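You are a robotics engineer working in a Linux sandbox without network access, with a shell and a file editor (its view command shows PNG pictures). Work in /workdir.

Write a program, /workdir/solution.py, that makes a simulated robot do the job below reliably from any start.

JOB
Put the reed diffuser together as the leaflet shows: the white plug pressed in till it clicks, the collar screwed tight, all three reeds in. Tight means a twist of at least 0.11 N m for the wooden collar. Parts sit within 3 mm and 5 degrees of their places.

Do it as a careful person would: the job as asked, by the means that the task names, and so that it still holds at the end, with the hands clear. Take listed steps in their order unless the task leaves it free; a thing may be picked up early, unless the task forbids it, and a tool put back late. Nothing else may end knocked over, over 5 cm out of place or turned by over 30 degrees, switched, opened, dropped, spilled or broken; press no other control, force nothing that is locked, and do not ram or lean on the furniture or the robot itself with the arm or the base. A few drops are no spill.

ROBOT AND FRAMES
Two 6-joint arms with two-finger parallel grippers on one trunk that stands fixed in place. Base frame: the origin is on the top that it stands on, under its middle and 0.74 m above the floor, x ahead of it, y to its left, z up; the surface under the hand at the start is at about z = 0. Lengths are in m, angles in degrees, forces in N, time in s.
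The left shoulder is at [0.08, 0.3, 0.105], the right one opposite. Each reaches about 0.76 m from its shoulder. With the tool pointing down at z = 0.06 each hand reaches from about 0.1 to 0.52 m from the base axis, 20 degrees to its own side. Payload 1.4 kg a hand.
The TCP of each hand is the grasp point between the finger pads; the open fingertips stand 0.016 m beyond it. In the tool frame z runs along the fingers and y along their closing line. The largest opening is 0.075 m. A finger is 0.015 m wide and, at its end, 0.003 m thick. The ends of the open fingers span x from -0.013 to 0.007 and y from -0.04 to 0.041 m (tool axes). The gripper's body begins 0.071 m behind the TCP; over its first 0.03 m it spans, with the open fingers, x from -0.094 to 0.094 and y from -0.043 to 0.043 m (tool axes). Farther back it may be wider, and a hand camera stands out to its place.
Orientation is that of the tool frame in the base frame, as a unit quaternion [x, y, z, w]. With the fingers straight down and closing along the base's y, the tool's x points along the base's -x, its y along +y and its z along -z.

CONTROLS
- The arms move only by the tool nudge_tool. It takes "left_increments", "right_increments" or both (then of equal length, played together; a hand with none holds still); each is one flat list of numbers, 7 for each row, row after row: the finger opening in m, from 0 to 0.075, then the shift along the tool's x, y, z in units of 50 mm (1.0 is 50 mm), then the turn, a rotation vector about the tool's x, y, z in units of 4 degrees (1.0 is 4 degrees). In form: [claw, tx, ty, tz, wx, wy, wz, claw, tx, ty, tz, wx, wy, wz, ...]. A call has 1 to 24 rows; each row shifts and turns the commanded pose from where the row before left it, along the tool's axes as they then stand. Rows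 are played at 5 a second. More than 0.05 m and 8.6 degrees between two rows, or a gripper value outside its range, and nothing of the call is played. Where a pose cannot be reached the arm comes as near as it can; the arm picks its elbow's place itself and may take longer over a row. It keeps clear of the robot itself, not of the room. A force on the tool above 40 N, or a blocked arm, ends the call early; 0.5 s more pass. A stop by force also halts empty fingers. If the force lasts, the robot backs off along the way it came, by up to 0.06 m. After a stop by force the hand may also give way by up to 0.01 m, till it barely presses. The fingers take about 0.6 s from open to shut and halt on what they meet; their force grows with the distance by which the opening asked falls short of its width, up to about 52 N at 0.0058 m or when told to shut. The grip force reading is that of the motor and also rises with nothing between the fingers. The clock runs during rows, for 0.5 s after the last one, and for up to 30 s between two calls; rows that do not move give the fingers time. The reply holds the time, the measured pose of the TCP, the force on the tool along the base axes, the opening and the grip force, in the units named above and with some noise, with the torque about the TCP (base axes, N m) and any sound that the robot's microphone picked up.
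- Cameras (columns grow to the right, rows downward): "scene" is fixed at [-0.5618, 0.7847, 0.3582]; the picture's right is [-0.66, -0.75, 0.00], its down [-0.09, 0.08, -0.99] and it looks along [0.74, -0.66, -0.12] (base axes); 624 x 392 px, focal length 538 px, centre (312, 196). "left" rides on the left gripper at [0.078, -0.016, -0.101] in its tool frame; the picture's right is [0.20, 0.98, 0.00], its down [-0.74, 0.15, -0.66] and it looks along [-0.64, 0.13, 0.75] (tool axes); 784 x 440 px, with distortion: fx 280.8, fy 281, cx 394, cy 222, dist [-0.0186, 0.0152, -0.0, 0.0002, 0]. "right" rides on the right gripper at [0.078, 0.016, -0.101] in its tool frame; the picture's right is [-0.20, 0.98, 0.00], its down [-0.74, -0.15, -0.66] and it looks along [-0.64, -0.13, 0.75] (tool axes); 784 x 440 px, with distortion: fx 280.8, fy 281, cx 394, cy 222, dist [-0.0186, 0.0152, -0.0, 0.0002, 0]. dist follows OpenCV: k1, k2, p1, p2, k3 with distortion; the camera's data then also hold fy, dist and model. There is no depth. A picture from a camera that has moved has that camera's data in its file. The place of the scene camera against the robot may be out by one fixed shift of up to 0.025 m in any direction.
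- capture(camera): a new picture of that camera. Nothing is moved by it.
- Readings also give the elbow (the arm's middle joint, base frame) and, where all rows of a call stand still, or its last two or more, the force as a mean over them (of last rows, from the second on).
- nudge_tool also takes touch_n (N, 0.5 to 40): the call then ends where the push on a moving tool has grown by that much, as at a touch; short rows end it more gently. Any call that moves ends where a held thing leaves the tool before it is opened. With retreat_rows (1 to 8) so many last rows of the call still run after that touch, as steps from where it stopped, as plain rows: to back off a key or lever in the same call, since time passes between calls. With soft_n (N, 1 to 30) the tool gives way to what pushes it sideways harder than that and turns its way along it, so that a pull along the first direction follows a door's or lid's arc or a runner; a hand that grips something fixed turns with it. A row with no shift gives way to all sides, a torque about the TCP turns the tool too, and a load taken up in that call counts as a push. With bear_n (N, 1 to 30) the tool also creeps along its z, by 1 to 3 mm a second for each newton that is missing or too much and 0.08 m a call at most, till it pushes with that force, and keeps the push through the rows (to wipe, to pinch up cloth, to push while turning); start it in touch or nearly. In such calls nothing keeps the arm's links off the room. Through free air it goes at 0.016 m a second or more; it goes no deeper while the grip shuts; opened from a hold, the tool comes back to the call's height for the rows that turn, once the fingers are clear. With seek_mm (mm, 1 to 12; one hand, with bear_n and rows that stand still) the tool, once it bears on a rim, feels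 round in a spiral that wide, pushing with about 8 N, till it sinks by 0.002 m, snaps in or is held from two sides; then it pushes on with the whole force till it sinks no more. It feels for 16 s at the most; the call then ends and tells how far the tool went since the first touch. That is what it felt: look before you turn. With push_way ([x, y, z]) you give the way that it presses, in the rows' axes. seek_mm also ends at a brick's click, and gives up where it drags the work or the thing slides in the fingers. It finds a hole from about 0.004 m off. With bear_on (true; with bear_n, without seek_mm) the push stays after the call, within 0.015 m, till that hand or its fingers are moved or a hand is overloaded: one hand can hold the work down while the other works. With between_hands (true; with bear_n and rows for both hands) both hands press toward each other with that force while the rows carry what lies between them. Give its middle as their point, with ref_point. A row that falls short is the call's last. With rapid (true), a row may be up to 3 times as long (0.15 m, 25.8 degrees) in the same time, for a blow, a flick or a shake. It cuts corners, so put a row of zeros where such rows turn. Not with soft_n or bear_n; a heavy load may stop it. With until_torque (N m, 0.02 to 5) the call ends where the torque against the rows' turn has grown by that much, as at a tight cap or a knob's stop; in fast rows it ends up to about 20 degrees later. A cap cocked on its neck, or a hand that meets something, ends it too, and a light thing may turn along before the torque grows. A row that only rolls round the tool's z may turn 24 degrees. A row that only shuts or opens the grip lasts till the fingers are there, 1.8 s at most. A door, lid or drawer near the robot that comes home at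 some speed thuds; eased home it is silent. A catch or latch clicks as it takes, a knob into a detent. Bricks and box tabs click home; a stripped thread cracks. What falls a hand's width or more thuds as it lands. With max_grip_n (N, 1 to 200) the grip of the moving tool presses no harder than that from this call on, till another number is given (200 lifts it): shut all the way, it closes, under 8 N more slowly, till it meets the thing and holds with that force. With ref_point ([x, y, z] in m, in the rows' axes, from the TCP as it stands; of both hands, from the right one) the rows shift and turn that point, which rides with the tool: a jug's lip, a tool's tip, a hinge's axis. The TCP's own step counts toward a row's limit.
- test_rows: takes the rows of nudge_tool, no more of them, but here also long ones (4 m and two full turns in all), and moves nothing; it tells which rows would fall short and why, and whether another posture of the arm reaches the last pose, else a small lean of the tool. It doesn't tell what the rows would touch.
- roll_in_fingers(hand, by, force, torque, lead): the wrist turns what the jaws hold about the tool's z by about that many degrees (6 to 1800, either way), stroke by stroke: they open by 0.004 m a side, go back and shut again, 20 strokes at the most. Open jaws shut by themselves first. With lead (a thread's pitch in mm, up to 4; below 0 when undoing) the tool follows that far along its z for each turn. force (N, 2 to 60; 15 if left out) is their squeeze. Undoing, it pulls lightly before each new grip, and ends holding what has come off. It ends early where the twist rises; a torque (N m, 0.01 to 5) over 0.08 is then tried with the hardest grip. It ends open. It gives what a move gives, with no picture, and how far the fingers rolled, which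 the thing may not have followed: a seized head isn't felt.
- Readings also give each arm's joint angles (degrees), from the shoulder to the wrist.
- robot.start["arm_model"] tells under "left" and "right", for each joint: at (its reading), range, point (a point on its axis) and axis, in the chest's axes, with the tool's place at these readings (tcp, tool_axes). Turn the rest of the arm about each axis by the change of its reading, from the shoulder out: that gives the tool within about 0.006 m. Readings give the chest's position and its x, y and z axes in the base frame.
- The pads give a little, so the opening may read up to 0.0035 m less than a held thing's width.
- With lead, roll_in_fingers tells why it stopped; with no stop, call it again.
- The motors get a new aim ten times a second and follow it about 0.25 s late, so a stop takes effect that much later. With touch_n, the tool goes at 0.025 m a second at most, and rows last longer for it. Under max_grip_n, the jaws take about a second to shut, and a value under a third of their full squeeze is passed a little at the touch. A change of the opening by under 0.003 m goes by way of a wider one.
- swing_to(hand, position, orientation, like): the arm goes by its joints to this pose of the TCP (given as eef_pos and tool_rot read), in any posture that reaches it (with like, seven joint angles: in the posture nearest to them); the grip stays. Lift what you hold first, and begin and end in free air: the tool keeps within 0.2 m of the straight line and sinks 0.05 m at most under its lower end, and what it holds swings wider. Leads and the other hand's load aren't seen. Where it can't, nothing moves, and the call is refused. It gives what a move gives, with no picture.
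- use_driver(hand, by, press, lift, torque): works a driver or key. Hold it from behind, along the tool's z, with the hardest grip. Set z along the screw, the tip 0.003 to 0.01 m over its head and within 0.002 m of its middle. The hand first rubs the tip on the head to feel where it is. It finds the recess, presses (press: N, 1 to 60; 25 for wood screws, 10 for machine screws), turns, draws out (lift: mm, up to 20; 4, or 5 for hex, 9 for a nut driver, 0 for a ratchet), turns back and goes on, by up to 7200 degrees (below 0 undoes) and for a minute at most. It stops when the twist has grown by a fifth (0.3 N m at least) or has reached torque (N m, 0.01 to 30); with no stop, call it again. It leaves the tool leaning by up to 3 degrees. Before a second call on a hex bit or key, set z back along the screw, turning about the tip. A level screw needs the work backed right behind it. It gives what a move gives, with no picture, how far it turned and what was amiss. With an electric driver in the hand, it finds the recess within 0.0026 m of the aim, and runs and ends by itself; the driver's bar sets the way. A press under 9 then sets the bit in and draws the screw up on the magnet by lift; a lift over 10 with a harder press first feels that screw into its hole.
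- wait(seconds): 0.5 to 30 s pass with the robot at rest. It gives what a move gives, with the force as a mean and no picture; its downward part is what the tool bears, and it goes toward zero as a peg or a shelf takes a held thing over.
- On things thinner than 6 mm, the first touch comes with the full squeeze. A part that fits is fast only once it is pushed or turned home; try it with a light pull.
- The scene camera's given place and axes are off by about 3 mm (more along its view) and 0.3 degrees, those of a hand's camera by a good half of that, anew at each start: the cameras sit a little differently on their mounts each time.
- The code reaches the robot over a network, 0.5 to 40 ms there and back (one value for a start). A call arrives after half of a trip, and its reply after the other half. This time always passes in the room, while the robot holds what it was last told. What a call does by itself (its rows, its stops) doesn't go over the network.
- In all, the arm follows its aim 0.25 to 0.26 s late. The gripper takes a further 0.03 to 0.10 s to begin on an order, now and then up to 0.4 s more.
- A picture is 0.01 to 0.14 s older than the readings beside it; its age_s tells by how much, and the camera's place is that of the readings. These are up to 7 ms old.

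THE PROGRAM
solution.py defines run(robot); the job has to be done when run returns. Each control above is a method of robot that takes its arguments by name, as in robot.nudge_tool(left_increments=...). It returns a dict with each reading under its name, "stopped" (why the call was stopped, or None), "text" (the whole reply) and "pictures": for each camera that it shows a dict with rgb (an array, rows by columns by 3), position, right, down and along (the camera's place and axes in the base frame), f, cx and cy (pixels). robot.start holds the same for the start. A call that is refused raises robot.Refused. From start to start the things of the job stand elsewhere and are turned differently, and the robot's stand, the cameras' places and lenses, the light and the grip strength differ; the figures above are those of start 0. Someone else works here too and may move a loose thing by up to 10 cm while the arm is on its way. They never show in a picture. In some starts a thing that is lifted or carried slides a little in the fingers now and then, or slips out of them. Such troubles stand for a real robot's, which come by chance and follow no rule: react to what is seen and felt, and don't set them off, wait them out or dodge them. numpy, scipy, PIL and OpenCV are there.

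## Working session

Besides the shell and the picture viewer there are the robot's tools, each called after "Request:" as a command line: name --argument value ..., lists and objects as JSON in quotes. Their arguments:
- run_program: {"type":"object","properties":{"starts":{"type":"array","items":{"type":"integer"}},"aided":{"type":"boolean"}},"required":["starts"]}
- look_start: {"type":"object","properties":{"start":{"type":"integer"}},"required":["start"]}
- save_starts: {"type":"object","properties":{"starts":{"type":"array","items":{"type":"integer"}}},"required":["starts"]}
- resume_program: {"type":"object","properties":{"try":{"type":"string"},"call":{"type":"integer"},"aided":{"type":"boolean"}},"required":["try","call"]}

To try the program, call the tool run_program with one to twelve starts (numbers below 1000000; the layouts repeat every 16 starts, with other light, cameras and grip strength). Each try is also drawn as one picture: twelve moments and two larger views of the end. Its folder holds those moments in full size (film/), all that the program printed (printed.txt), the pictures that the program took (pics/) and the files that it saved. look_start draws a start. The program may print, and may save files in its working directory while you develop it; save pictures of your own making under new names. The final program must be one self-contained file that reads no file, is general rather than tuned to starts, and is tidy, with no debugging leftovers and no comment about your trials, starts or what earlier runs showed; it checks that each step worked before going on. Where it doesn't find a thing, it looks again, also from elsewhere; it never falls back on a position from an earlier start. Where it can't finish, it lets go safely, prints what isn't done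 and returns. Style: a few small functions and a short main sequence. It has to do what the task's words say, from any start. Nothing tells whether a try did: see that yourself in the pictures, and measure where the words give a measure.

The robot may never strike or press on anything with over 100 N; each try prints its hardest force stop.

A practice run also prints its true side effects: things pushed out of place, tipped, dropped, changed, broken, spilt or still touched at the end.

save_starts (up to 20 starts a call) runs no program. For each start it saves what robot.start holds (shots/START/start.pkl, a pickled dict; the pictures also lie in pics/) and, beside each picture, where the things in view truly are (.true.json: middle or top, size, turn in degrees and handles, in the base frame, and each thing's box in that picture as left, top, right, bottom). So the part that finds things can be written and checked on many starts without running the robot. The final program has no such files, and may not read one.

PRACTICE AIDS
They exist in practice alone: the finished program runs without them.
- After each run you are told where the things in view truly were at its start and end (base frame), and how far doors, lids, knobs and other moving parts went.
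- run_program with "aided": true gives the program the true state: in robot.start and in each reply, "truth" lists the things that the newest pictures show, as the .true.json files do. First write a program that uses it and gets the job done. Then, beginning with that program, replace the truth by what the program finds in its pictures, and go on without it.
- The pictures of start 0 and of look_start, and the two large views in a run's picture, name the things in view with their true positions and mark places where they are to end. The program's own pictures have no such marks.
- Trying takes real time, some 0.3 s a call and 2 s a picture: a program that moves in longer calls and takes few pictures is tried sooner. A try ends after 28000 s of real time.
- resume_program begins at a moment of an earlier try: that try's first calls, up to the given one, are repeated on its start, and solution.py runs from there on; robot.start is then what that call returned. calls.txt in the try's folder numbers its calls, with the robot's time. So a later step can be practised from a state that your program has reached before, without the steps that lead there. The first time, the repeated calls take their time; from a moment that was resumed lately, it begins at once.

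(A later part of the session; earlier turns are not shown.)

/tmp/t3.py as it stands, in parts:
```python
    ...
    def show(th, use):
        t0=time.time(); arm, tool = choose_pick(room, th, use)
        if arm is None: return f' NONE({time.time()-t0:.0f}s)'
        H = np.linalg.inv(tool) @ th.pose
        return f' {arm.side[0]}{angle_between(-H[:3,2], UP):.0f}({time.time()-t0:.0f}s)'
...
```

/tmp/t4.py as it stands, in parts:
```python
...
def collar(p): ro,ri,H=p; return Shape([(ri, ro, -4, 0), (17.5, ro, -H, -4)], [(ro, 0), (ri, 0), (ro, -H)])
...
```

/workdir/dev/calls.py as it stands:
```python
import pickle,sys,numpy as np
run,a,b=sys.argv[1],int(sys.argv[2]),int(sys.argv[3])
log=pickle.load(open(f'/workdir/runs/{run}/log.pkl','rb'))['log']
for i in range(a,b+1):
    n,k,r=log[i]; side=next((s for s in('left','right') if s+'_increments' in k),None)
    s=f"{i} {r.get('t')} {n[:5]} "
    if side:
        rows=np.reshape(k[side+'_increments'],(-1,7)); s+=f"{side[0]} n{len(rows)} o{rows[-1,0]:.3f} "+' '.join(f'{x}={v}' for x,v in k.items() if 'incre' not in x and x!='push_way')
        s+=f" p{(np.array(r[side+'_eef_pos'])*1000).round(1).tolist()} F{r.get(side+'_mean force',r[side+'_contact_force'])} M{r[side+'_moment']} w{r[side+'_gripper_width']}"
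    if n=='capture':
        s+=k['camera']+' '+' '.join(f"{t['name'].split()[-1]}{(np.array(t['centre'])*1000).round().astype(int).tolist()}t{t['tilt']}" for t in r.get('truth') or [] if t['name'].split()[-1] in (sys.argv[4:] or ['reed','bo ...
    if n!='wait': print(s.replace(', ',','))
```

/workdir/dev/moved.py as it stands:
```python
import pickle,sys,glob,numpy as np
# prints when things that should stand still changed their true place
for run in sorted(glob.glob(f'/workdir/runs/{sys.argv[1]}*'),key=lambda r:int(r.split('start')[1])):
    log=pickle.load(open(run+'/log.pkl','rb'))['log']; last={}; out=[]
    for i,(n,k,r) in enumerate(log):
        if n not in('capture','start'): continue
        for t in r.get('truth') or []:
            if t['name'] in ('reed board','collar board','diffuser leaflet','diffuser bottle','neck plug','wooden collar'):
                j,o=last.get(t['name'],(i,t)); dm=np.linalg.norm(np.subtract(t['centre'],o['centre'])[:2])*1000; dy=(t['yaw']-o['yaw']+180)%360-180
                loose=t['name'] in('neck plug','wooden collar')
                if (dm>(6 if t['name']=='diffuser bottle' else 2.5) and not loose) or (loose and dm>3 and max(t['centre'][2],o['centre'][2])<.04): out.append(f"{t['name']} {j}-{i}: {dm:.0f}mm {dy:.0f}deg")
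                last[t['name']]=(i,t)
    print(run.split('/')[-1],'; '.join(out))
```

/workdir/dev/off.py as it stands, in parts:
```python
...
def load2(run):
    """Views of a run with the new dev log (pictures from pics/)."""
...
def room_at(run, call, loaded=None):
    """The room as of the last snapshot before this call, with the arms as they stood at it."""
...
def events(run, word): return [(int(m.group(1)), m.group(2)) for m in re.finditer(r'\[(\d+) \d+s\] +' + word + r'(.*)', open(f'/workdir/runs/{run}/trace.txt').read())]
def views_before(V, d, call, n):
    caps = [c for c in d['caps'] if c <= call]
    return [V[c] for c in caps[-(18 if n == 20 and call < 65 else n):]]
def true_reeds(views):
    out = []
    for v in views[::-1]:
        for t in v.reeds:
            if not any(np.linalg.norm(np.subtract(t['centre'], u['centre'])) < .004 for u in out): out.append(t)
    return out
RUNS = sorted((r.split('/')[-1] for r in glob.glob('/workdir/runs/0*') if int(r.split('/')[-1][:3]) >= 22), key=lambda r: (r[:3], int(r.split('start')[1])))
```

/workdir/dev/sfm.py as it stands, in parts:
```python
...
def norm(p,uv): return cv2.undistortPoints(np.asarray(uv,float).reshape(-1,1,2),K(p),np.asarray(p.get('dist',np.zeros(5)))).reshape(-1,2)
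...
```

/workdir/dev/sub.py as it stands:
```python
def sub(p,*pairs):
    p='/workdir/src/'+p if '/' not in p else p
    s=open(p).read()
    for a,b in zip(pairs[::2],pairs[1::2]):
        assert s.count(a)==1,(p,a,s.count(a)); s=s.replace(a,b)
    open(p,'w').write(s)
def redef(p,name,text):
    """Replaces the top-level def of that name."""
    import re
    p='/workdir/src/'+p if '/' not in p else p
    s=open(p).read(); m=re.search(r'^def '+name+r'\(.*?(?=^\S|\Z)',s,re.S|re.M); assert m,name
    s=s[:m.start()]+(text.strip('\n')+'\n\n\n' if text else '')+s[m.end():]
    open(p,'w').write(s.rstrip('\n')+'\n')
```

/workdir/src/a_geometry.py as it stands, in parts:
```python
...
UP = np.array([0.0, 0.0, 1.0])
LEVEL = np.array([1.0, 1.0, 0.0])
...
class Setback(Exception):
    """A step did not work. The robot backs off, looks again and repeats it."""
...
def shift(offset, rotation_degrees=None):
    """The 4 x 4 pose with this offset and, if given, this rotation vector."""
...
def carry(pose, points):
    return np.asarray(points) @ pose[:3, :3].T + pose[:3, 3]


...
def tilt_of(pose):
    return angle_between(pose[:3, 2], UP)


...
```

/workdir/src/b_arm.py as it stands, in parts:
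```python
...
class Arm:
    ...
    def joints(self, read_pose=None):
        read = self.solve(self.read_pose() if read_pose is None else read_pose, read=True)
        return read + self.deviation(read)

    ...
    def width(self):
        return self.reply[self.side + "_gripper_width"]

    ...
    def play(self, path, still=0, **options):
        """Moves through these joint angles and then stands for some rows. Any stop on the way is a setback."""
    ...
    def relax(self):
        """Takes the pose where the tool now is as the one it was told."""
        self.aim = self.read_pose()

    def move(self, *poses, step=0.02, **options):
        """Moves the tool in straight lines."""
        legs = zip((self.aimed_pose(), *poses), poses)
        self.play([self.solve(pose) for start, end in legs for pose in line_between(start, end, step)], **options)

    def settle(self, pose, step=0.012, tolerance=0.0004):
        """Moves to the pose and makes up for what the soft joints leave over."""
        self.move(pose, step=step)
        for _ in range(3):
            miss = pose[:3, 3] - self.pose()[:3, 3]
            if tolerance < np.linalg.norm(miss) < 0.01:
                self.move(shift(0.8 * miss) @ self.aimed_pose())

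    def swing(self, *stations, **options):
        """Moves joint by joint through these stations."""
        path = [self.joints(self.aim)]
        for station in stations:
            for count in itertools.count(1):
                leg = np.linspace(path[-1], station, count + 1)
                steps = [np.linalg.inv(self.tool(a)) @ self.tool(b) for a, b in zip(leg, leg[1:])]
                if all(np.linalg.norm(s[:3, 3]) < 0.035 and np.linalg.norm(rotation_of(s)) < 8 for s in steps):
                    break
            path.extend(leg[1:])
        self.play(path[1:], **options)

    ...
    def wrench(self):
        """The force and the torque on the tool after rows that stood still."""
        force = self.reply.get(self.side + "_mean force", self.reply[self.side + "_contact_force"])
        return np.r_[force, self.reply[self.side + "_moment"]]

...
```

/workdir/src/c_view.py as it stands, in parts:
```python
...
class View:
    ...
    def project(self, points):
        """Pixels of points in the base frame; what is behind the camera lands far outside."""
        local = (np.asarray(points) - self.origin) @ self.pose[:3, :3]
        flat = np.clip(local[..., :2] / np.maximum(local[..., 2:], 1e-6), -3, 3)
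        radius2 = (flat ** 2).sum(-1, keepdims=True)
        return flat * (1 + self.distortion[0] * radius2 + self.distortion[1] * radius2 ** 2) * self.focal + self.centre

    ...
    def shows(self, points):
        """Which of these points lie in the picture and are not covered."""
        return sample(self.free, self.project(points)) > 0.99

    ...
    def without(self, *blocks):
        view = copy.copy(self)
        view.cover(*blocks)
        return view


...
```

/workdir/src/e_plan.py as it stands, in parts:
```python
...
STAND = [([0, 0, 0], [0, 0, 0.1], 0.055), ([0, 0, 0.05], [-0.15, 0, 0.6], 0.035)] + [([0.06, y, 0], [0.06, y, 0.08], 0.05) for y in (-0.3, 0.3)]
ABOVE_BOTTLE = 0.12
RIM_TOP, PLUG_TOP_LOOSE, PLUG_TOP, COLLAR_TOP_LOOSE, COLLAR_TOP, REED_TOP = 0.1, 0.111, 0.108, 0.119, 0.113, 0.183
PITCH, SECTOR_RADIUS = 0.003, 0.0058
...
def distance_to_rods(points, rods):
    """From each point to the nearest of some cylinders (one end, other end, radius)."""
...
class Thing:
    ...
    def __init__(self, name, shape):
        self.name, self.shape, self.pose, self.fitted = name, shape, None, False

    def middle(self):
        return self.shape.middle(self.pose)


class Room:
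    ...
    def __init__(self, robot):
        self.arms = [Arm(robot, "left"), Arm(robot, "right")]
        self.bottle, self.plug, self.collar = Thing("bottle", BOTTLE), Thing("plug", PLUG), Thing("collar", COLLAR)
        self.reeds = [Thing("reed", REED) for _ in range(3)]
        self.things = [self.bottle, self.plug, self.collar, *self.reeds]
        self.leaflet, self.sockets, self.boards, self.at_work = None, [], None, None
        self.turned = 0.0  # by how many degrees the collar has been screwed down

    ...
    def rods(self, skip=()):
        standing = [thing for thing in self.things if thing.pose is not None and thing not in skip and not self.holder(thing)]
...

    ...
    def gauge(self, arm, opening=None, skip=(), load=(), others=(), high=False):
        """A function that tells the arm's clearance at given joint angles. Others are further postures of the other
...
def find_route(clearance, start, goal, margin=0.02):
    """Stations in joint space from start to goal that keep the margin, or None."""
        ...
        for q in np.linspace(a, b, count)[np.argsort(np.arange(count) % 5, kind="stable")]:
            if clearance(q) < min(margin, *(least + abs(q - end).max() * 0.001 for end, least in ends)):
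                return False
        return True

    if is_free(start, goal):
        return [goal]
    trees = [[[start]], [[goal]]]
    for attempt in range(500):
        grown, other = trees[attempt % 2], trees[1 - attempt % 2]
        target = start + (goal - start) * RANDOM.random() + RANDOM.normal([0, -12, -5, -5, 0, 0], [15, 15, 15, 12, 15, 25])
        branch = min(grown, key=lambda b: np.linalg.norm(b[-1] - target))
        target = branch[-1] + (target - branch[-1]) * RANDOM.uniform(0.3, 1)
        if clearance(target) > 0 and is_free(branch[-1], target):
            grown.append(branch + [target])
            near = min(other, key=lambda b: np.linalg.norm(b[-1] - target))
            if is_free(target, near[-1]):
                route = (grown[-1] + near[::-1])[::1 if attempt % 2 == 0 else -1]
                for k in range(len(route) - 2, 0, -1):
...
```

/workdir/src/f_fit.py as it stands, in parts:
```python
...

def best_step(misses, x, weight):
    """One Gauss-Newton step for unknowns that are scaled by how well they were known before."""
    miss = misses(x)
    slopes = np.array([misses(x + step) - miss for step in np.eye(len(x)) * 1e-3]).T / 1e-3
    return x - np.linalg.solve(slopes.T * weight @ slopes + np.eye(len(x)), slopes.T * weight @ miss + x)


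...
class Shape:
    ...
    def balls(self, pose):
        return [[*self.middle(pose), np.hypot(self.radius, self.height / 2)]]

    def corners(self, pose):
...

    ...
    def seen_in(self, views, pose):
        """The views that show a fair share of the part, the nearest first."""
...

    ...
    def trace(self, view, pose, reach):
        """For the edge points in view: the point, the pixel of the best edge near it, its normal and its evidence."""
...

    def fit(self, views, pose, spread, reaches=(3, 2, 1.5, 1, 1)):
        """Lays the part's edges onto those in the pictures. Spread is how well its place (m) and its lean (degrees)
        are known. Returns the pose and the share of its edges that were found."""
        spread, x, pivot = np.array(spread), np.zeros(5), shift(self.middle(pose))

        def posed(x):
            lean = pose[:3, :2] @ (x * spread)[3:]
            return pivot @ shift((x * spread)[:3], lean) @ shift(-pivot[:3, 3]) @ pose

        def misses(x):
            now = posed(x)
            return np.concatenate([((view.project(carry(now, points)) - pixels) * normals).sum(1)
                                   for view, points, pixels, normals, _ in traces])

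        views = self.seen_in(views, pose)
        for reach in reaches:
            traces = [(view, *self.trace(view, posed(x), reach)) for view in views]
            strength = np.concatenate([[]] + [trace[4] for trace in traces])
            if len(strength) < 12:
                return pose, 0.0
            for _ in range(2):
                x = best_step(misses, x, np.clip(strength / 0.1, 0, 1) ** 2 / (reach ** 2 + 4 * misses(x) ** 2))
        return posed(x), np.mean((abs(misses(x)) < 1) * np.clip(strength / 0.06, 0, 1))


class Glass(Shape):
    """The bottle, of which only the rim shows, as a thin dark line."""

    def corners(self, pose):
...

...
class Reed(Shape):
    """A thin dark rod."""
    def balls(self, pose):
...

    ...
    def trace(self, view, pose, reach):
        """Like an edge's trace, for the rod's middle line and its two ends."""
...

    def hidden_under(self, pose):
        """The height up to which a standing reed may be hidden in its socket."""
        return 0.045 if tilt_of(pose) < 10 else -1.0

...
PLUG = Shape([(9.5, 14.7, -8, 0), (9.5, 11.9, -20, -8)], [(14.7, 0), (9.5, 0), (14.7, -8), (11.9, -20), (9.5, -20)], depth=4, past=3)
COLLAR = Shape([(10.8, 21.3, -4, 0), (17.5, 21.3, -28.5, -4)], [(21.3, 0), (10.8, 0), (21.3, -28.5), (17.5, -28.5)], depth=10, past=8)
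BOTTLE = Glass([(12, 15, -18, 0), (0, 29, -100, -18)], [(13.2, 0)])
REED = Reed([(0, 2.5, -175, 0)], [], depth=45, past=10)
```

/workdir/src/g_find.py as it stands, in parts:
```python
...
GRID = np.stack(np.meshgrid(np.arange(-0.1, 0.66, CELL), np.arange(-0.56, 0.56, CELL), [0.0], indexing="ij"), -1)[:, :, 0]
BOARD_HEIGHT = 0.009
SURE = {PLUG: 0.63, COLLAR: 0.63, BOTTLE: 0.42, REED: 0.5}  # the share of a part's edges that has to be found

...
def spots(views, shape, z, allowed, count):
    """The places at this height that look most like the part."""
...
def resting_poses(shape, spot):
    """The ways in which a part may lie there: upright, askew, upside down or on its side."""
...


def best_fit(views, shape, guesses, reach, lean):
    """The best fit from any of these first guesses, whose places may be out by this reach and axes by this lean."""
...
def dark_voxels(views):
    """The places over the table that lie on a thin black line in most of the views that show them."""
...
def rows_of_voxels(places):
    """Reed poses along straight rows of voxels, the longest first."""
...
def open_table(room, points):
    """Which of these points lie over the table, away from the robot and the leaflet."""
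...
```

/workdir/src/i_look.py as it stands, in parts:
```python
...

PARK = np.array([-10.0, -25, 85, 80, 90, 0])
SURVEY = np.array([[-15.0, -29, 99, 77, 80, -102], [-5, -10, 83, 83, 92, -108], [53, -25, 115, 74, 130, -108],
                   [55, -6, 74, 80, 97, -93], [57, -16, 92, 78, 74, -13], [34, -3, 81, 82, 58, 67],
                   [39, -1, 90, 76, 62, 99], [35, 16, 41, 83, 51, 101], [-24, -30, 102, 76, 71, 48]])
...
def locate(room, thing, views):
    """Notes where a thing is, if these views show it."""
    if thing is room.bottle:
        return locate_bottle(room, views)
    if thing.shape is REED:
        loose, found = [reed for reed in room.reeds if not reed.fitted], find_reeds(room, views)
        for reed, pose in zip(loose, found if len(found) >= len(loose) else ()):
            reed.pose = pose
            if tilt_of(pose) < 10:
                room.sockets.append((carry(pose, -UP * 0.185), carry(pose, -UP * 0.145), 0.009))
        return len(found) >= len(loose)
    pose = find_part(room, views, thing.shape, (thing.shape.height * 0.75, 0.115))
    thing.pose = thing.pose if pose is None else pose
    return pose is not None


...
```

```bash
cd /workdir && cp -r src /tmp/src_023
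python - <<'E'
exec(open('dev/sub.py').read())
import re
# ---- arm
s=open('src/b_arm.py').read()
a=s.index('    def settle(self'); b=s.index('    def swing(self')
s=s[:a]+'''    def settle(self, pose, step=0.012, tolerance=0.001):
        """Moves to a pose in free air and makes up for what the joints' friction leaves over."""
        for attempt in range(3):
            self.relax()
            self.move(pose, step=0.0005 if attempt else step, still=1)
            if not tolerance < np.linalg.norm(pose[:3, 3] - self.pose()[:3, 3]) < 0.008:
                return

    def feel_along(self, poses, force=5.0):
        """Goes slowly from pose to pose, making up for its drift. Tells whether it got through without a touch."""
        self.relax()
        lead = 0.0
        for q in map(self.solve, poses):
            self.play(np.linspace(self.joints(self.aim), q + lead, 5)[1:], still=3)
            if np.linalg.norm(self.wrench()[:3]) > force:
                return False
            lead = lead + 0.6 * (q - self.joints())
        return True

'''+s[b:]
s=s.replace('''"""Takes the pose where the tool now is as the one it was told."""''','''"""Takes the pose where the tool now is as the one it was told. It must not be pressing on anything."""''')
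open('src/b_arm.py','w').write(s)

# ---- planning
sub('e_plan.py','''        self.name, self.shape, self.pose, self.fitted = name, shape, None, False
''','''        self.name, self.shape, self.pose, self.fitted = name, shape, None, False
        self.tries = 0  # how often the robot has set out to fit it
''','''        self.leaflet, self.sockets, self.boards, self.at_work = None, [], None, None
''','''        self.leaflet, self.sockets, self.boards = None, [], None
''','''ABOVE_BOTTLE = 0.12
''','''PARK = np.array([-10.0, -25, 85, 80, 90, 0])
ABOVE_BOTTLE = 0.12
''','''    for attempt in range(500):''','''    for attempt in range(800):''',
'''RANDOM.normal([0, -12, -5, -5, 0, 0], [15, 15, 15, 12, 15, 25])''','''RANDOM.normal([0, -12, -5, -5, 0, 0], 15 + attempt / 50)''')
redef('e_plan.py','travel','''
def route_to(room, arm, goal):
    """Stations that take the arm to these joint angles through free air, if need be by way of its parking place; or None."""
    start, opening = arm.joints(), max(arm.width(), arm.opening)
    load = arm.held.shape.balls(arm.hold) if arm.held else ()
    for high, margin, stops in ((True, 0.02, [goal]), (False, 0.012, [goal]), (False, 0.008, [PARK, goal])):
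        clearance = room.gauge(arm, opening, load=load, high=high)
        legs = [clearance(end) > 0 and find_route(clearance, begin, end, margin) for begin, end in zip([start, *stops], stops)]
        if all(legs):
            return sum(legs, [])
    return None


def travel(room, arm, goal):
    route = route_to(room, arm, goal)
    if route is None:
        raise Setback(f"the {arm.side} arm has no free way")
    arm.relax()
    arm.swing(*route)
''')
sub('i_look.py','''PARK = np.array([-10.0, -25, 85, 80, 90, 0])
''','')

# ---- reed fit
sub('f_fit.py','''    def hidden_under(self, pose):
''','''    def fit(self, views, pose, spread):
        pose, quality = super().fit(views, pose, spread)
        excess = self.excess(views, pose)
        return super().fit(views, pose @ shift(-UP * excess), spread) if abs(excess) > 0.006 else (pose, quality)

    def excess(self, views, pose):
        """How far the rod's colour goes on past its lower end; 0 where that does not show."""
        steps = np.arange(-0.05, 0.04, 0.001)
        places, votes = carry(pose, -UP * (self.height + steps[:, None])), 0 * steps
        for view in views:
            colours, shown = view.colours(view.project(places)), view.shows(places)
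            if shown[:10].all() and colours[:10].max() < BLACK:
                votes += shown * np.where(np.linalg.norm(colours - colours[:10].mean(0), axis=1) < 0.08, 1, -3)
        last = np.cumsum(votes).argmax()
        return steps[last] if places[:, 2].min() > self.hidden_under(pose) and votes[last + 1:last + 5].sum() < 0 < votes[last] else 0.0

    def agreement(self, views, pose):
        """The share of the rod that is black in nearly all views, of which it takes three."""
        traces = [(view, self.trace(view, pose, 3)) for view in self.seen_in(views, pose)[:10]]
        shares = [np.mean((view.colours(pixels).max(-1) < BLACK) & (strength > 0.04)) for view, (_, pixels, _, strength) in traces if len(pixels)]
        return sorted(shares)[len(shares) // 5] if len(shares) >= 3 else 0.0

    def hidden_under(self, pose):
''','''        return posed(x), np.mean((abs(misses(x)) < 1) * np.clip(strength / 0.06, 0, 1))
''','''        return posed(x), np.mean((abs(misses(x)) < 1) * np.clip(strength / 0.06, 0, 1))

    def agreement(self, views, pose):
        """The share of the part's edges that the nearest views show, when each may be a little out."""
        return np.mean([self.fit([view], pose, (0.002, 0.002, 0.002, 0.1, 0.1))[1] for view in self.seen_in(views, pose)[:8]] or [0.0])
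''','''    def fit(self, views, pose, spread, reaches=(3, 2, 1.5, 1, 1)):''','''    def fit(self, views, pose, spread):''',
'''        for reach in reaches:''','''        for reach in (3, 2, 1.5, 1, 1):''',
'''def best_step(misses, x, weight):''','''BLACK = 0.53  # a reed is darker than this


def best_step(misses, x, weight):''')

sub('g_find.py','''SURE = {PLUG: 0.63, COLLAR: 0.63, BOTTLE: 0.42, REED: 0.5}  # the share of a part's edges that has to be found''',
'''SURE = {PLUG: 0.66, COLLAR: 0.66, BOTTLE: 0.5, REED: 0.7}  # the share of a part's edges that has to be found in a search
SEEN = {PLUG: 0.53, COLLAR: 0.53, BOTTLE: 0.32, REED: 0.4}  # the same where the part is expected''')
redef('g_find.py','find_part','''
def find_part(room, views, shape, heights, upright=False, riders=()):
    """The pose of a round part whose middle is at about one of these heights, or None. Riders are blocks that stand on it."""
    allowed, fits = open_table(room, GRID.reshape(-1, 3)).reshape(GRID.shape[:2]), []
    for z in heights:
        for spot in spots(views, shape, z, allowed, 4):
            if sum(view.shows(spot) for view in views) >= 3 and not any(quality > SURE[shape] + 0.15 for _, quality in fits):
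                standing = shift(spot - shape.middle(np.eye(4)))
                guesses, reach, lean = ([standing], 0.002, 0.1) if upright else (resting_poses(shape, spot), 0.007, 8)
                pose, _ = best_fit(views, shape, guesses, (0.012, 0.012, reach), lean)
                fits.append((pose, shape.agreement([view.without(*(block + pose[:3, 3] for block in riders)) for view in views], pose)))
    pose, quality = max(fits, key=lambda fit: fit[1], default=(None, 0))
    return pose if quality > SURE[shape] else None
''')
redef('g_find.py','find_reeds','''
def in_its_socket(pose):
    """A reed that stands upright, set to the height that its socket gives it."""
    return pose @ shift(UP * (BOARD_HEIGHT + REED.height - pose[2, 3])) if tilt_of(pose) < 10 else pose


def find_reeds(room, views):
    """The poses of the reeds that are not in the bottle, the surest first."""
    places = dark_voxels(views)
    places = places[open_table(room, places)]
    if room.collar.fitted:
        places = places[(np.linalg.norm((places - room.bottle.middle()) * LEVEL, axis=1) > 0.035) | (places[:, 2] < 0.02)]
    poses = [in_its_socket(best_fit(views, REED, [in_its_socket(guess)], (0.005,) * 3, 5)[0]) for guess in rows_of_voxels(places)]
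    resting = [pose for pose in poses if -0.006 < REED.corners(pose)[:, 2].min() < 0.02 and open_table(room, REED.corners(pose)).mean() > 0.7]
    found = []
    for pose, quality in sorted(((pose, REED.agreement(views, pose)) for pose in resting), key=lambda fit: -fit[1]):
        apart = not found or distance_to_rods(REED.corners(pose), [REED.rods(other)[0] for other in found]).mean() > 0.006
        if quality > SURE[REED] and apart:
            found.append(pose)
    return found
''')
E
cat > /tmp/r1.py <<'E'
exec(open('/workdir/dev/off.py').read())
log=[]; f=Reed.agreement
def g(s,v,p): q=f(s,v,p); log.append((p,q)); return q
Reed.agreement=g
for run in RUNS[int(sys.argv[1])::2]:
    L=load2(run)
    for call,rest in events(run,'locate reed'):
        n=int(rest.split()[0])
        if n>30: continue
        room,V,d=room_at(run,call,L); views=views_before(V,d,call,n); T=true_reeds(views); log.clear()
        F=find_reeds(room,views)
        err=lambda p:min((np.linalg.norm(REED.middle(p)-t['centre'])*1000,abs(t['tilt']-tilt_of(p))) for t in T)
        print(run[2:3],run[9:],call,len(F),'of',sum(not r.fitted for r in room.reeds),' '.join(f"{'T' if err(p)[0]<10 else 'F'}{q:.2f}"+('(%.0f,%.0f)'%err(p) if err(p)[0]<10 else '') for p,q in log).replace('0.','.'),flush=True)
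E
(OMP_NUM_THREADS=1 python /tmp/r1.py 0 > /tmp/o0 2>&1 & OMP_NUM_THREADS=1 python /tmp/r1.py 1 > /tmp/o1 2>&1; wait); cat /tmp/o0 /tmp/o1
```

```text
2 0 60 3 of 3 T1.00(1,0) T.92(1,1) T1.00(1,0) F.06
2 2 60 2 of 3 T.89(2,1) T.59(1,1) T1.00(1,1) F.00
2 4 60 3 of 3 T1.00(4,0) T1.00(3,1) T1.00(4,0) F.04 F.10 F.08
2 6 60 3 of 3 T.97(3,0) T.87(1,0) T1.00(3,1)
2 8 60 3 of 3 T1.00(1,0) T1.00(1,0) T1.00(1,1) T1.00(1,0) F.00 F.00 F.00
2 8 562 0 of 3 F.33
2 8 618 2 of 3 T1.00(1,0) T1.00(1,0)
2 8 733 2 of 3 T.95(1,1) T1.00(2,0)
2 10 60 0 of 3 T.62(1,0) T.38(1,0) T.21(1,0) F.04
3 12 60 3 of 3 T.96(2,1) T1.00(1,0) T1.00(1,0) F.00 F.15 F.06
3 14 60 3 of 3 T1.00(1,1) T1.00(1,1) T1.00(2,0)
3 16 60 3 of 3 T1.00(1,0) T1.00(1,0) T1.00(1,0) F.00
3 16 726 0 of 1 F.08 F.17 F.44 F.00 F.00 F.00
3 18 60 3 of 3 T1.00(2,0) T1.00(2,0) T1.00(2,1)
3 20 60 3 of 3 T1.00(3,1) T1.00(4,0) T1.00(4,1) F.09 F.07 F.00
3 22 60 3 of 3 T1.00(3,0) T1.00(2,0) T1.00(3,1) F.00
3 22 890 0 of 2 F.27 F.00
3 22 946 0 of 2 F.00
3 22 967 0 of 2 
3 22 1023 0 of 2 
3 22 1079 0 of 2 
3 22 1100 0 of 2 
2 1 60 4 of 3 T1.00(3,1) T1.00(1,0) T1.00(2,1) F.79 F.17
2 3 60 3 of 3 T1.00(1,0) T1.00(1,1) T1.00(2,1) F.05
2 5 60 3 of 3 T1.00(1,1) T1.00(1,0) T1.00(1,1) F.03 T1.00(1,1)
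2 7 60 3 of 3 T1.00(6,0) T1.00(6,0) T1.00(6,0) F.10 F.46 T1.00(5,0)
2 9 60 2 of 3 T.91(0,0) T.28(1,0) T1.00(1,0) F.09
2 11 60 3 of 3 T1.00(2,0) T1.00(1,1) T1.00(1,1) F.00
3 13 60 3 of 3 T1.00(1,1) T.77(1,0) T.97(1,1) F.00
3 13 413 3 of 3 T1.00(1,0) T1.00(1,1) T1.00(1,0) F.00 F.00 F.00
3 13 582 2 of 2 T1.00(1,0) T1.00(1,0) F.00
3 15 60 3 of 3 T1.00(1,0) T1.00(1,1) T1.00(1,0) T1.00(5,3) F.02
3 15 470 3 of 3 T1.00(1,0) T.96(1,0) T1.00(1,1)
3 17 60 2 of 3 T1.00(1,1) T.56(2,1) T.96(2,1) F.08
3 19 60 3 of 3 T1.00(1,0) T.97(1,0) T1.00(2,0) F.00
3 21 60 3 of 3 T1.00(1,0) T1.00(1,1) T.97(1,1) F.00
3 23 60 3 of 3 T1.00(4,0) T1.00(4,0) T1.00(3,0) F.15 F.67
```

```bash
cd /workdir && wc -l src/* dev/* && cat build.sh && cat src/a_geometry.py src/b_arm.py src/c_view.py
```

```text
      85 src/a_geometry.py
     207 src/b_arm.py
      81 src/c_view.py
      77 src/d_calibrate.py
     166 src/e_plan.py
     229 src/f_fit.py
     184 src/g_find.py
     174 src/h_choose.py
     174 src/i_look.py
     151 src/j_hand.py
     128 src/k_steps.py
      66 src/m_main.py
      49 dev/base.py
   23938 dev/cache_9.pkl
      12 dev/calls.py
      57 dev/design.py
       1 dev/err_0.pkl
       1 dev/err_1.pkl
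       3 dev/err_10.pkl
       2 dev/err_11.pkl
       1 dev/err_12.pkl
       0 dev/err_13.pkl
       1 dev/err_14.pkl
       2 dev/err_15.pkl
       1 dev/err_2.pkl
       0 dev/err_3.pkl
       1 dev/err_4.pkl
       0 dev/err_5.pkl
       1 dev/err_6.pkl
       1 dev/err_7.pkl
       0 dev/err_8.pkl
       2 dev/err_9.pkl
      34 dev/kin.py
      25 dev/mask_left.png
      24 dev/mask_right.png
      13 dev/moved.py
      87 dev/off.py
      90 dev/reedfit.py
       1 dev/room_0.pkl
       2 dev/room_1.pkl
       1 dev/room_10.pkl
       0 dev/room_11.pkl
       2 dev/room_12.pkl
       0 dev/room_13.pkl
       1 dev/room_14.pkl
       2 dev/room_15.pkl
       1 dev/room_2.pkl
       3 dev/room_3.pkl
       0 dev/room_4.pkl
       3 dev/room_5.pkl
       1 dev/room_6.pkl
       3 dev/room_7.pkl
       1 dev/room_8.pkl
       2 dev/room_9.pkl
      92 dev/sfm.py
      13 dev/sub.py
      99 dev/tools.py
       3 dev/tr.sh
      11 dev/turns.py
       6 dev/x1.py
      14 dev/x10.py
      36 dev/x11.py
      20 dev/x12.py
       6 dev/x13.py
      22 dev/x2.py
      27 dev/x3.py
      24 dev/x4.py
      24 dev/x5.py
      18 dev/x6.py
      11 dev/x7.py
      24 dev/x8.py
      14 dev/x9.py
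     105 dev/z_dev.py
   26660 total
#!/bin/bash
cd /workdir; cat src/[a-y]_*.py "$@" > solution.py; python -c "import ast,sys; ast.parse(open('solution.py').read())"
import copy
import itertools

import cv2
import numpy as np
from scipy.spatial.distance import cdist
from scipy.spatial.transform import Rotation

UP = np.array([0.0, 0.0, 1.0])
LEVEL = np.array([1.0, 1.0, 0.0])
RANDOM = np.random.default_rng(0)


class Setback(Exception):
    """A step did not work. The robot backs off, looks again and repeats it."""


# ---------------------------------------------------------------- geometry

def unit(v):
    return v / np.maximum(np.linalg.norm(v, axis=-1, keepdims=True), 1e-15)


def turn(axis, degrees):
    """The 4 x 4 pose that turns about 'x', 'y' or 'z'."""
    i, j = {"x": (1, 2), "y": (2, 0), "z": (0, 1)}[axis]
    pose = np.eye(4)
    pose[i, i] = pose[j, j] = np.cos(np.radians(degrees))
    pose[j, i] = np.sin(np.radians(degrees))
    pose[i, j] = -pose[j, i]
    return pose


def shift(offset, rotation_degrees=None):
    """The 4 x 4 pose with this offset and, if given, this rotation vector."""
    pose = np.eye(4)
    pose[:3, 3] = offset
    if rotation_degrees is not None:
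        pose[:3, :3] = cv2.Rodrigues(np.radians(np.array(rotation_degrees, float)))[0]
    return pose


def carry(pose, points):
    return np.asarray(points) @ pose[:3, :3].T + pose[:3, 3]


def rotation_of(pose):
    return Rotation.from_matrix(pose[:3, :3]).as_rotvec(degrees=True)


def angle_between(a, b):
    return np.degrees(np.arccos(np.clip(unit(a) @ unit(b), -1, 1)))


def around(degrees):
    """Level unit vectors with these headings."""
    angle = np.radians(degrees)
    return np.stack([np.cos(angle), np.sin(angle), 0 * angle], -1)


def stood_along(point, axis):
    """The pose at a point whose z runs along the axis."""
    return shift(point) @ turn("z", np.degrees(np.arctan2(axis[1], axis[0]))) @ turn("y", angle_between(axis, UP))


def tilt_of(pose):
    return angle_between(pose[:3, 2], UP)


def spun(pose, point, degrees):
    """The pose turned about the vertical through a point."""
    return shift(point) @ turn("z", degrees) @ shift(-point) @ pose


def line_between(start, end, step, step_degrees=7.0):
    """Poses along a straight line, without its start."""
    way, twist = end[:3, 3] - start[:3, 3], rotation_of(np.linalg.inv(start) @ end)
    count = int(max(np.linalg.norm(way) / step, np.linalg.norm(twist) / step_degrees)) + 1
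    return [shift(way * k / count) @ start @ shift(0, twist * k / count) for k in range(1, count + 1)]


def tool_pose(point, heading, lean):
    """The tool at a point, its fingers leaning from straight down toward the heading."""
    return shift(point) @ turn("z", heading) @ turn("y", 180 - lean)


# ---------------------------------------------------------------- the arms

UPPER_ARM, FOREARM, CRANK, WRIST = 0.264, 0.2525, 13.82, 0.074
WRIST_TO_TCP = np.array([0.0441, 0.0, 0.1666])
JOINT_LOW = np.array([-148.0, -88.0, 2.0, -88.0, 2.0, -118.0])
JOINT_HIGH = np.array([173.0, 118.0, 175.0, 88.0, 178.0, 118.0])
LINK_MASSES = (1.47, 0.98, 0.47, 0.4, 0.6)
JOINT_STIFFNESS = np.array([5.0, 5.0, 6.0, 0.55, 0.27, 0.25])  # N m per degree
OPEN, FINGERTIP = 0.075, 0.016

# What the readings leave out, per arm: joint offsets (degrees), the sag of joints 2 to 5 (degrees per N m),
# the shift (m) and turn (degrees) of the camera on its mount, and the shift and lean of the arm's foot.
ERROR_MEAN = np.array([0.0] * 6 + [0.05, 0.04, 0.4, 0.85] + [0.0] * 11)
ERROR_SPREAD = np.array([3.0] * 6 + [0.015, 0.015, 0.12, 0.2] + [0.0018] * 3 + [0.15] * 3 + [0.003] * 3 + [0.8] * 2)


class Arm:
    """One arm's geometry. Joint angles and poses are true ones unless they are called 'read'."""

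    def __init__(self, robot, side):
        self.robot, self.side, self.sign = robot, side, 1 if side == "right" else -1
        self.read_foot = shift([0.06, -0.3 * self.sign, 0.105])
        self.reply, self.opening, self.heard = robot.start, OPEN, ""
        self.held = self.hold = None  # the thing in the fingers, and its pose in the tool frame
        self.home = np.delete(robot.start["arm_model"][side]["at"], 2)
        self.aim = self.tool(self.home, read=True)
        self.set_error(ERROR_MEAN)
        self.mount = np.linalg.inv(self.aim) @ camera_pose(robot.start["pictures"][side])
        self.first_view = View(self, robot.start["pictures"][side])

    def set_error(self, error):
        """The foot is put so that the TCP is read nearly right in the arm's first posture."""
        self.error, self.foot = error, self.read_foot @ shift(error[16:19], [*error[19:], 0])
        drift = self.tool(self.home + self.deviation(self.home)) - self.tool(self.home, read=True)
        self.foot[:3, 3] += error[16:19] - drift[:3, 3]
        self.lens_shift, self.lens_turn = shift(error[10:13]), shift(0, error[13:16])

    def links(self, q, read=False):
        """The poses of shoulder, elbow, wrist pitch, wrist centre and TCP."""
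        shoulder = (self.read_foot if read else self.foot) @ turn("z", self.sign * q[0]) @ shift([0.02, 0, 0]) @ turn("y", q[1])
        elbow = shoulder @ shift(UP * UPPER_ARM) @ turn("y", q[2] - CRANK)
        pitch = elbow @ shift(UP * FOREARM) @ turn("y", q[3] + CRANK)
        wrist = pitch @ shift(UP * WRIST) @ turn("x", self.sign * (q[4] - 90))
        return shoulder, elbow, pitch, wrist, wrist @ turn("z", self.sign * q[5]) @ shift(WRIST_TO_TCP)

    def tool(self, q, read=False):
        return self.links(q, read)[-1]

    def solve(self, pose, read=False):
        """The joint angles of a tool pose, whatever their ranges; NaN where it is too far."""
        pose = np.linalg.inv(self.read_foot if read else self.foot) @ pose
        wrist = carry(pose, -WRIST_TO_TCP)
        yaw = np.degrees(np.arctan2(wrist[1], wrist[0]))
        rest = turn("z", -yaw) @ pose
        pitch = np.degrees(np.arctan2(rest[0, 2], rest[2, 2])) % 360
        sway = -np.degrees(np.arcsin(np.clip(rest[1, 2], -1, 1)))
        rest = turn("x", -sway) @ turn("y", -pitch) @ rest
        out = np.hypot(*wrist[:2]) - 0.02 - WRIST * np.sin(np.radians(pitch))
        up = wrist[2] - WRIST * np.cos(np.radians(pitch))
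        bend = (out ** 2 + up ** 2 - UPPER_ARM ** 2 - FOREARM ** 2) / (2 * UPPER_ARM * FOREARM)
        if abs(bend) > 0.98:
            return np.full(6, np.nan)
        shoulder = np.degrees(np.arctan2(out, up) - np.arctan2(FOREARM * np.sqrt(1 - bend ** 2), UPPER_ARM + FOREARM * bend))
        elbow = np.degrees(np.arccos(bend)) + CRANK
        roll = np.degrees(np.arctan2(rest[1, 0], rest[0, 0]))
        return np.array([self.sign * yaw, shoulder, elbow, pitch - shoulder - elbow, 90 + self.sign * sway, self.sign * roll])

    def weight_torques(self, q):
        """The torque of the arm's weight on joints 2 to 5."""
        links = self.links(q)
        at = [link[:3, 3] for link in links[:4]]
        centres = [(a + b) / 2 for a, b in zip(at, at[1:])] + [carry(links[3], UP * d) for d in (0.01, 0.08)]
        axes = [links[0][:3, 1]] * 3 + [self.sign * links[3][:3, 0]]
        levers = [np.array(LINK_MASSES[j:]) @ (centres[j:] - at[j]) for j in range(4)]
        return np.array([9.81 * (axis[1] * lever[0] - axis[0] * lever[1]) for axis, lever in zip(axes, levers)])

    def deviation(self, q):
        """True joint angles less read ones."""
        return self.error[:6] + np.r_[0, self.error[6:10] * self.weight_torques(q), 0]

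    def read_pose(self):
        reply = self.reply
        return shift(reply[self.side + "_eef_pos"], Rotation.from_quat(reply[self.side + "_tool_rot"]).as_rotvec(degrees=True))

    def joints(self, read_pose=None):
        read = self.solve(self.read_pose() if read_pose is None else read_pose, read=True)
        return read + self.deviation(read)

    def pose(self):
        return self.tool(self.joints())

    def aimed_pose(self):
        return self.tool(self.joints(self.aim))

    def width(self):
        return self.reply[self.side + "_gripper_width"]

    def lens(self):
        """The camera's pose in the tool frame."""
        return self.lens_shift @ self.mount @ self.lens_turn

    def spare_range(self, q):
        """Degrees left till the first joint is at its end, or the wrist too near the arm's upright axis."""
        read = q - self.error[:6] - np.r_[0, self.error[6:10] * [6.0, 4.5, 0.3, 0.0], 0]
        wrist_out = np.sin(np.radians(np.cumsum(q[1:4]) - [0, CRANK, 0])) @ [UPPER_ARM, FOREARM, WRIST]
        return -np.inf if np.isnan(q[0]) else min((read - JOINT_LOW).min(), (JOINT_HIGH - read).min(), (wrist_out - 0.03) / 0.004)

    def rows(self, path):
        """The rows of nudge_tool that lead through these joint angles."""
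        rows = []
        for q in path:
            aim = self.tool(q - self.deviation(q), read=True)
            step = np.linalg.inv(self.aim) @ aim
            rows.append([self.opening, *step[:3, 3] / 0.05, *rotation_of(step) / 4])
            self.aim = aim
        return rows

    def play(self, path, still=0, **options):
        """Moves through these joint angles and then stands for some rows. Any stop on the way is a setback."""
        if not all(self.spare_range(q) > -1 for q in path):
            raise Setback(f"the {self.side} arm cannot reach that far")
        rows = self.rows(path) + [[self.opening] + [0] * 6] * still
        for first in range(0, len(rows), 24):
            try:
                self.note(self.robot.nudge_tool(**{self.side + "_increments": np.ravel(rows[first:first + 24]).tolist()}, **options))
                stop = self.reply["stopped"] or self.reply.get(self.side + " hand out of reach, approached as far as the arm can")
            except self.robot.Refused as refusal:
                stop = refusal
            if stop:
                self.relax()
                raise Setback(f"the {self.side} arm was stopped: {stop}")

    def note(self, reply):
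        self.reply = reply
        self.heard += str(reply.get("heard") or "")

    def rest(self):
        self.note(self.robot.wait(seconds=0.5))

    def relax(self):
        """Takes the pose where the tool now is as the one it was told. It must not be pressing on anything."""
        self.aim = self.read_pose()

    def move(self, *poses, step=0.02, **options):
        """Moves the tool in straight lines."""
        legs = zip((self.aimed_pose(), *poses), poses)
        self.play([self.solve(pose) for start, end in legs for pose in line_between(start, end, step)], **options)

    def settle(self, pose, step=0.012, tolerance=0.001):
        """Moves to a pose in free air and makes up for what the joints' friction leaves over."""
        for attempt in range(3):
            self.relax()
            self.move(pose, step=0.0005 if attempt else step, still=1)
            if not tolerance < np.linalg.norm(pose[:3, 3] - self.pose()[:3, 3]) < 0.008:
                return

    def feel_along(self, poses, force=5.0):
        """Goes slowly from pose to pose, making up for its drift. Tells whether it got through without a touch."""
        self.relax()
        lead = 0.0
        for q in map(self.solve, poses):
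            self.play(np.linspace(self.joints(self.aim), q + lead, 5)[1:], still=3)
            if np.linalg.norm(self.wrench()[:3]) > force:
                return False
            lead = lead + 0.6 * (q - self.joints())
        return True

    def swing(self, *stations, **options):
        """Moves joint by joint through these stations."""
        path = [self.joints(self.aim)]
        for station in stations:
            for count in itertools.count(1):
                leg = np.linspace(path[-1], station, count + 1)
                steps = [np.linalg.inv(self.tool(a)) @ self.tool(b) for a, b in zip(leg, leg[1:])]
                if all(np.linalg.norm(s[:3, 3]) < 0.035 and np.linalg.norm(rotation_of(s)) < 8 for s in steps):
                    break
            path.extend(leg[1:])
        self.play(path[1:], **options)

    def bear_down(self, force, rows):
        """Creeps straight down till the tool pushes with this force."""
        self.play([], still=rows, bear_n=force, push_way=(-self.pose()[2, :3]).tolist())

    def set_fingers(self, opening, **options):
        self.opening = opening
        self.play([], still=3, **options)

    def wrench(self):
        """The force and the torque on the tool after rows that stood still."""
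        force = self.reply.get(self.side + "_mean force", self.reply[self.side + "_contact_force"])
        return np.r_[force, self.reply[self.side + "_moment"]]

    def yielding(self, q, wrench):
        """By how much the soft joints give under a wrench on the tool."""
        tool = self.tool(q)
        moved = [self.tool(q + step) for step in np.eye(6) * 0.01]
        levers = [np.r_[pose[:3, 3] - tool[:3, 3], np.radians(rotation_of(pose @ np.linalg.inv(tool)))] for pose in moved]
        return np.array(levers) / np.radians(0.01) @ wrench / JOINT_STIFFNESS

    def would_see(self, tool, points):
        """Whether all these points would be in the picture, beside the open fingers."""
        return self.first_view.shows(carry(self.first_view.tool @ np.linalg.inv(tool), points)).all()

    def look(self):
        self.rest()
        return View(self, self.robot.capture(camera=self.side)["pictures"][self.side])

# ---------------------------------------------------------------- pictures

FINGER_CORNERS = np.array([[-0.003, 0, 0.016], [0.004, 0, 0.016], [0.004, 0.003, 0.016], [-0.012, 0, 0], [-0.045, 0, -0.061],
                           [0.007, 0, -0.061], [0.007, 0.028, -0.061], [0.007, 0.028, -0.075], [-0.045, 0, -0.075]])
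BODY_CORNERS = np.array(list(itertools.product((-0.06, -0.003), (-0.06, 0.06), (-0.1, -0.063))))


def gripper_blocks(tool, width):
    finger = FINGER_CORNERS + [0, width / 2, 0]
    return [carry(tool, corners) for corners in (finger, finger * [1, -1, 1], BODY_CORNERS)]


def camera_pose(picture):
    axes = np.array([picture["right"], picture["down"], picture["along"]]).T
    return shift(picture["position"], Rotation.from_matrix(axes).as_rotvec(degrees=True))


class View:
    """A picture of a hand's camera and where it was taken."""

    def __init__(self, arm, picture):
        self.arm, self.rgb = arm, picture["rgb"]
        self.focal = np.array([picture["f"], picture.get("fy", picture["f"])])
        self.centre = np.array([picture["cx"], picture["cy"]])
        self.distortion = np.array(picture.get("dist", np.zeros(5)), float)
        self.read = arm.solve(camera_pose(picture) @ np.linalg.inv(arm.mount), read=True)
        self.place()
        self.tones = np.sqrt(self.rgb.astype(np.float32) / 255)
        self.free = np.pad(np.ones(np.subtract(self.rgb.shape[:2], 6), np.float32), 3)
        self.cover(*gripper_blocks(self.tool, arm.width()))

    def place(self, play=0.0):
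        self.tool = self.arm.tool(self.read + self.arm.deviation(self.read) + play)
        self.pose = self.tool @ self.arm.lens()
        self.origin = self.pose[:3, 3]

    def project(self, points):
        """Pixels of points in the base frame; what is behind the camera lands far outside."""
        local = (np.asarray(points) - self.origin) @ self.pose[:3, :3]
        flat = np.clip(local[..., :2] / np.maximum(local[..., 2:], 1e-6), -3, 3)
        radius2 = (flat ** 2).sum(-1, keepdims=True)
        return flat * (1 + self.distortion[0] * radius2 + self.distortion[1] * radius2 ** 2) * self.focal + self.centre

    def local_rays(self, pixels):
        matrix = np.array([[self.focal[0], 0, self.centre[0]], [0, self.focal[1], self.centre[1]], [0, 0, 1]])
        flat = cv2.undistortPoints(np.array(pixels, float).reshape(-1, 1, 2), matrix, self.distortion).reshape(-1, 2)
        return unit(np.c_[flat, np.ones(len(flat))])

    def rays(self, pixels):
        return self.local_rays(pixels) @ self.pose[:3, :3].T

    def colours(self, pixels):
        """The colours at these pixels, interpolated, on a scale where shade matters little."""
        return sample(self.tones, pixels)

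    def shows(self, points):
        """Which of these points lie in the picture and are not covered."""
        return sample(self.free, self.project(points)) > 0.99

    def cover(self, *blocks):
        """Marks what lies behind these convex blocks, given by their corners, as not shown."""
        self.free = self.free.copy()
        for corners in blocks:
            if ((corners - self.origin) @ self.pose[:3, 2]).min() > 0.005:
                outline = cv2.convexHull(self.project(corners).round().astype(np.int32))
                cv2.fillConvexPoly(self.free, outline, 0)
                cv2.polylines(self.free, [outline], True, 0, 5)

    def without(self, *blocks):
        view = copy.copy(self)
        view.cover(*blocks)
        return view


def sample(image, pixels):
    grid = np.asarray(pixels, np.float32).reshape(-1, 2)
    padded = np.resize(grid, (len(grid) // 1024 + 1, 1024, 2)) if len(grid) else np.zeros((1, 1, 2), np.float32)
    values = cv2.remap(image, padded, None, cv2.INTER_LINEAR)
    return values.reshape(-1, *image.shape[2:])[:len(grid)].reshape(np.shape(pixels)[:-1] + image.shape[2:])
```

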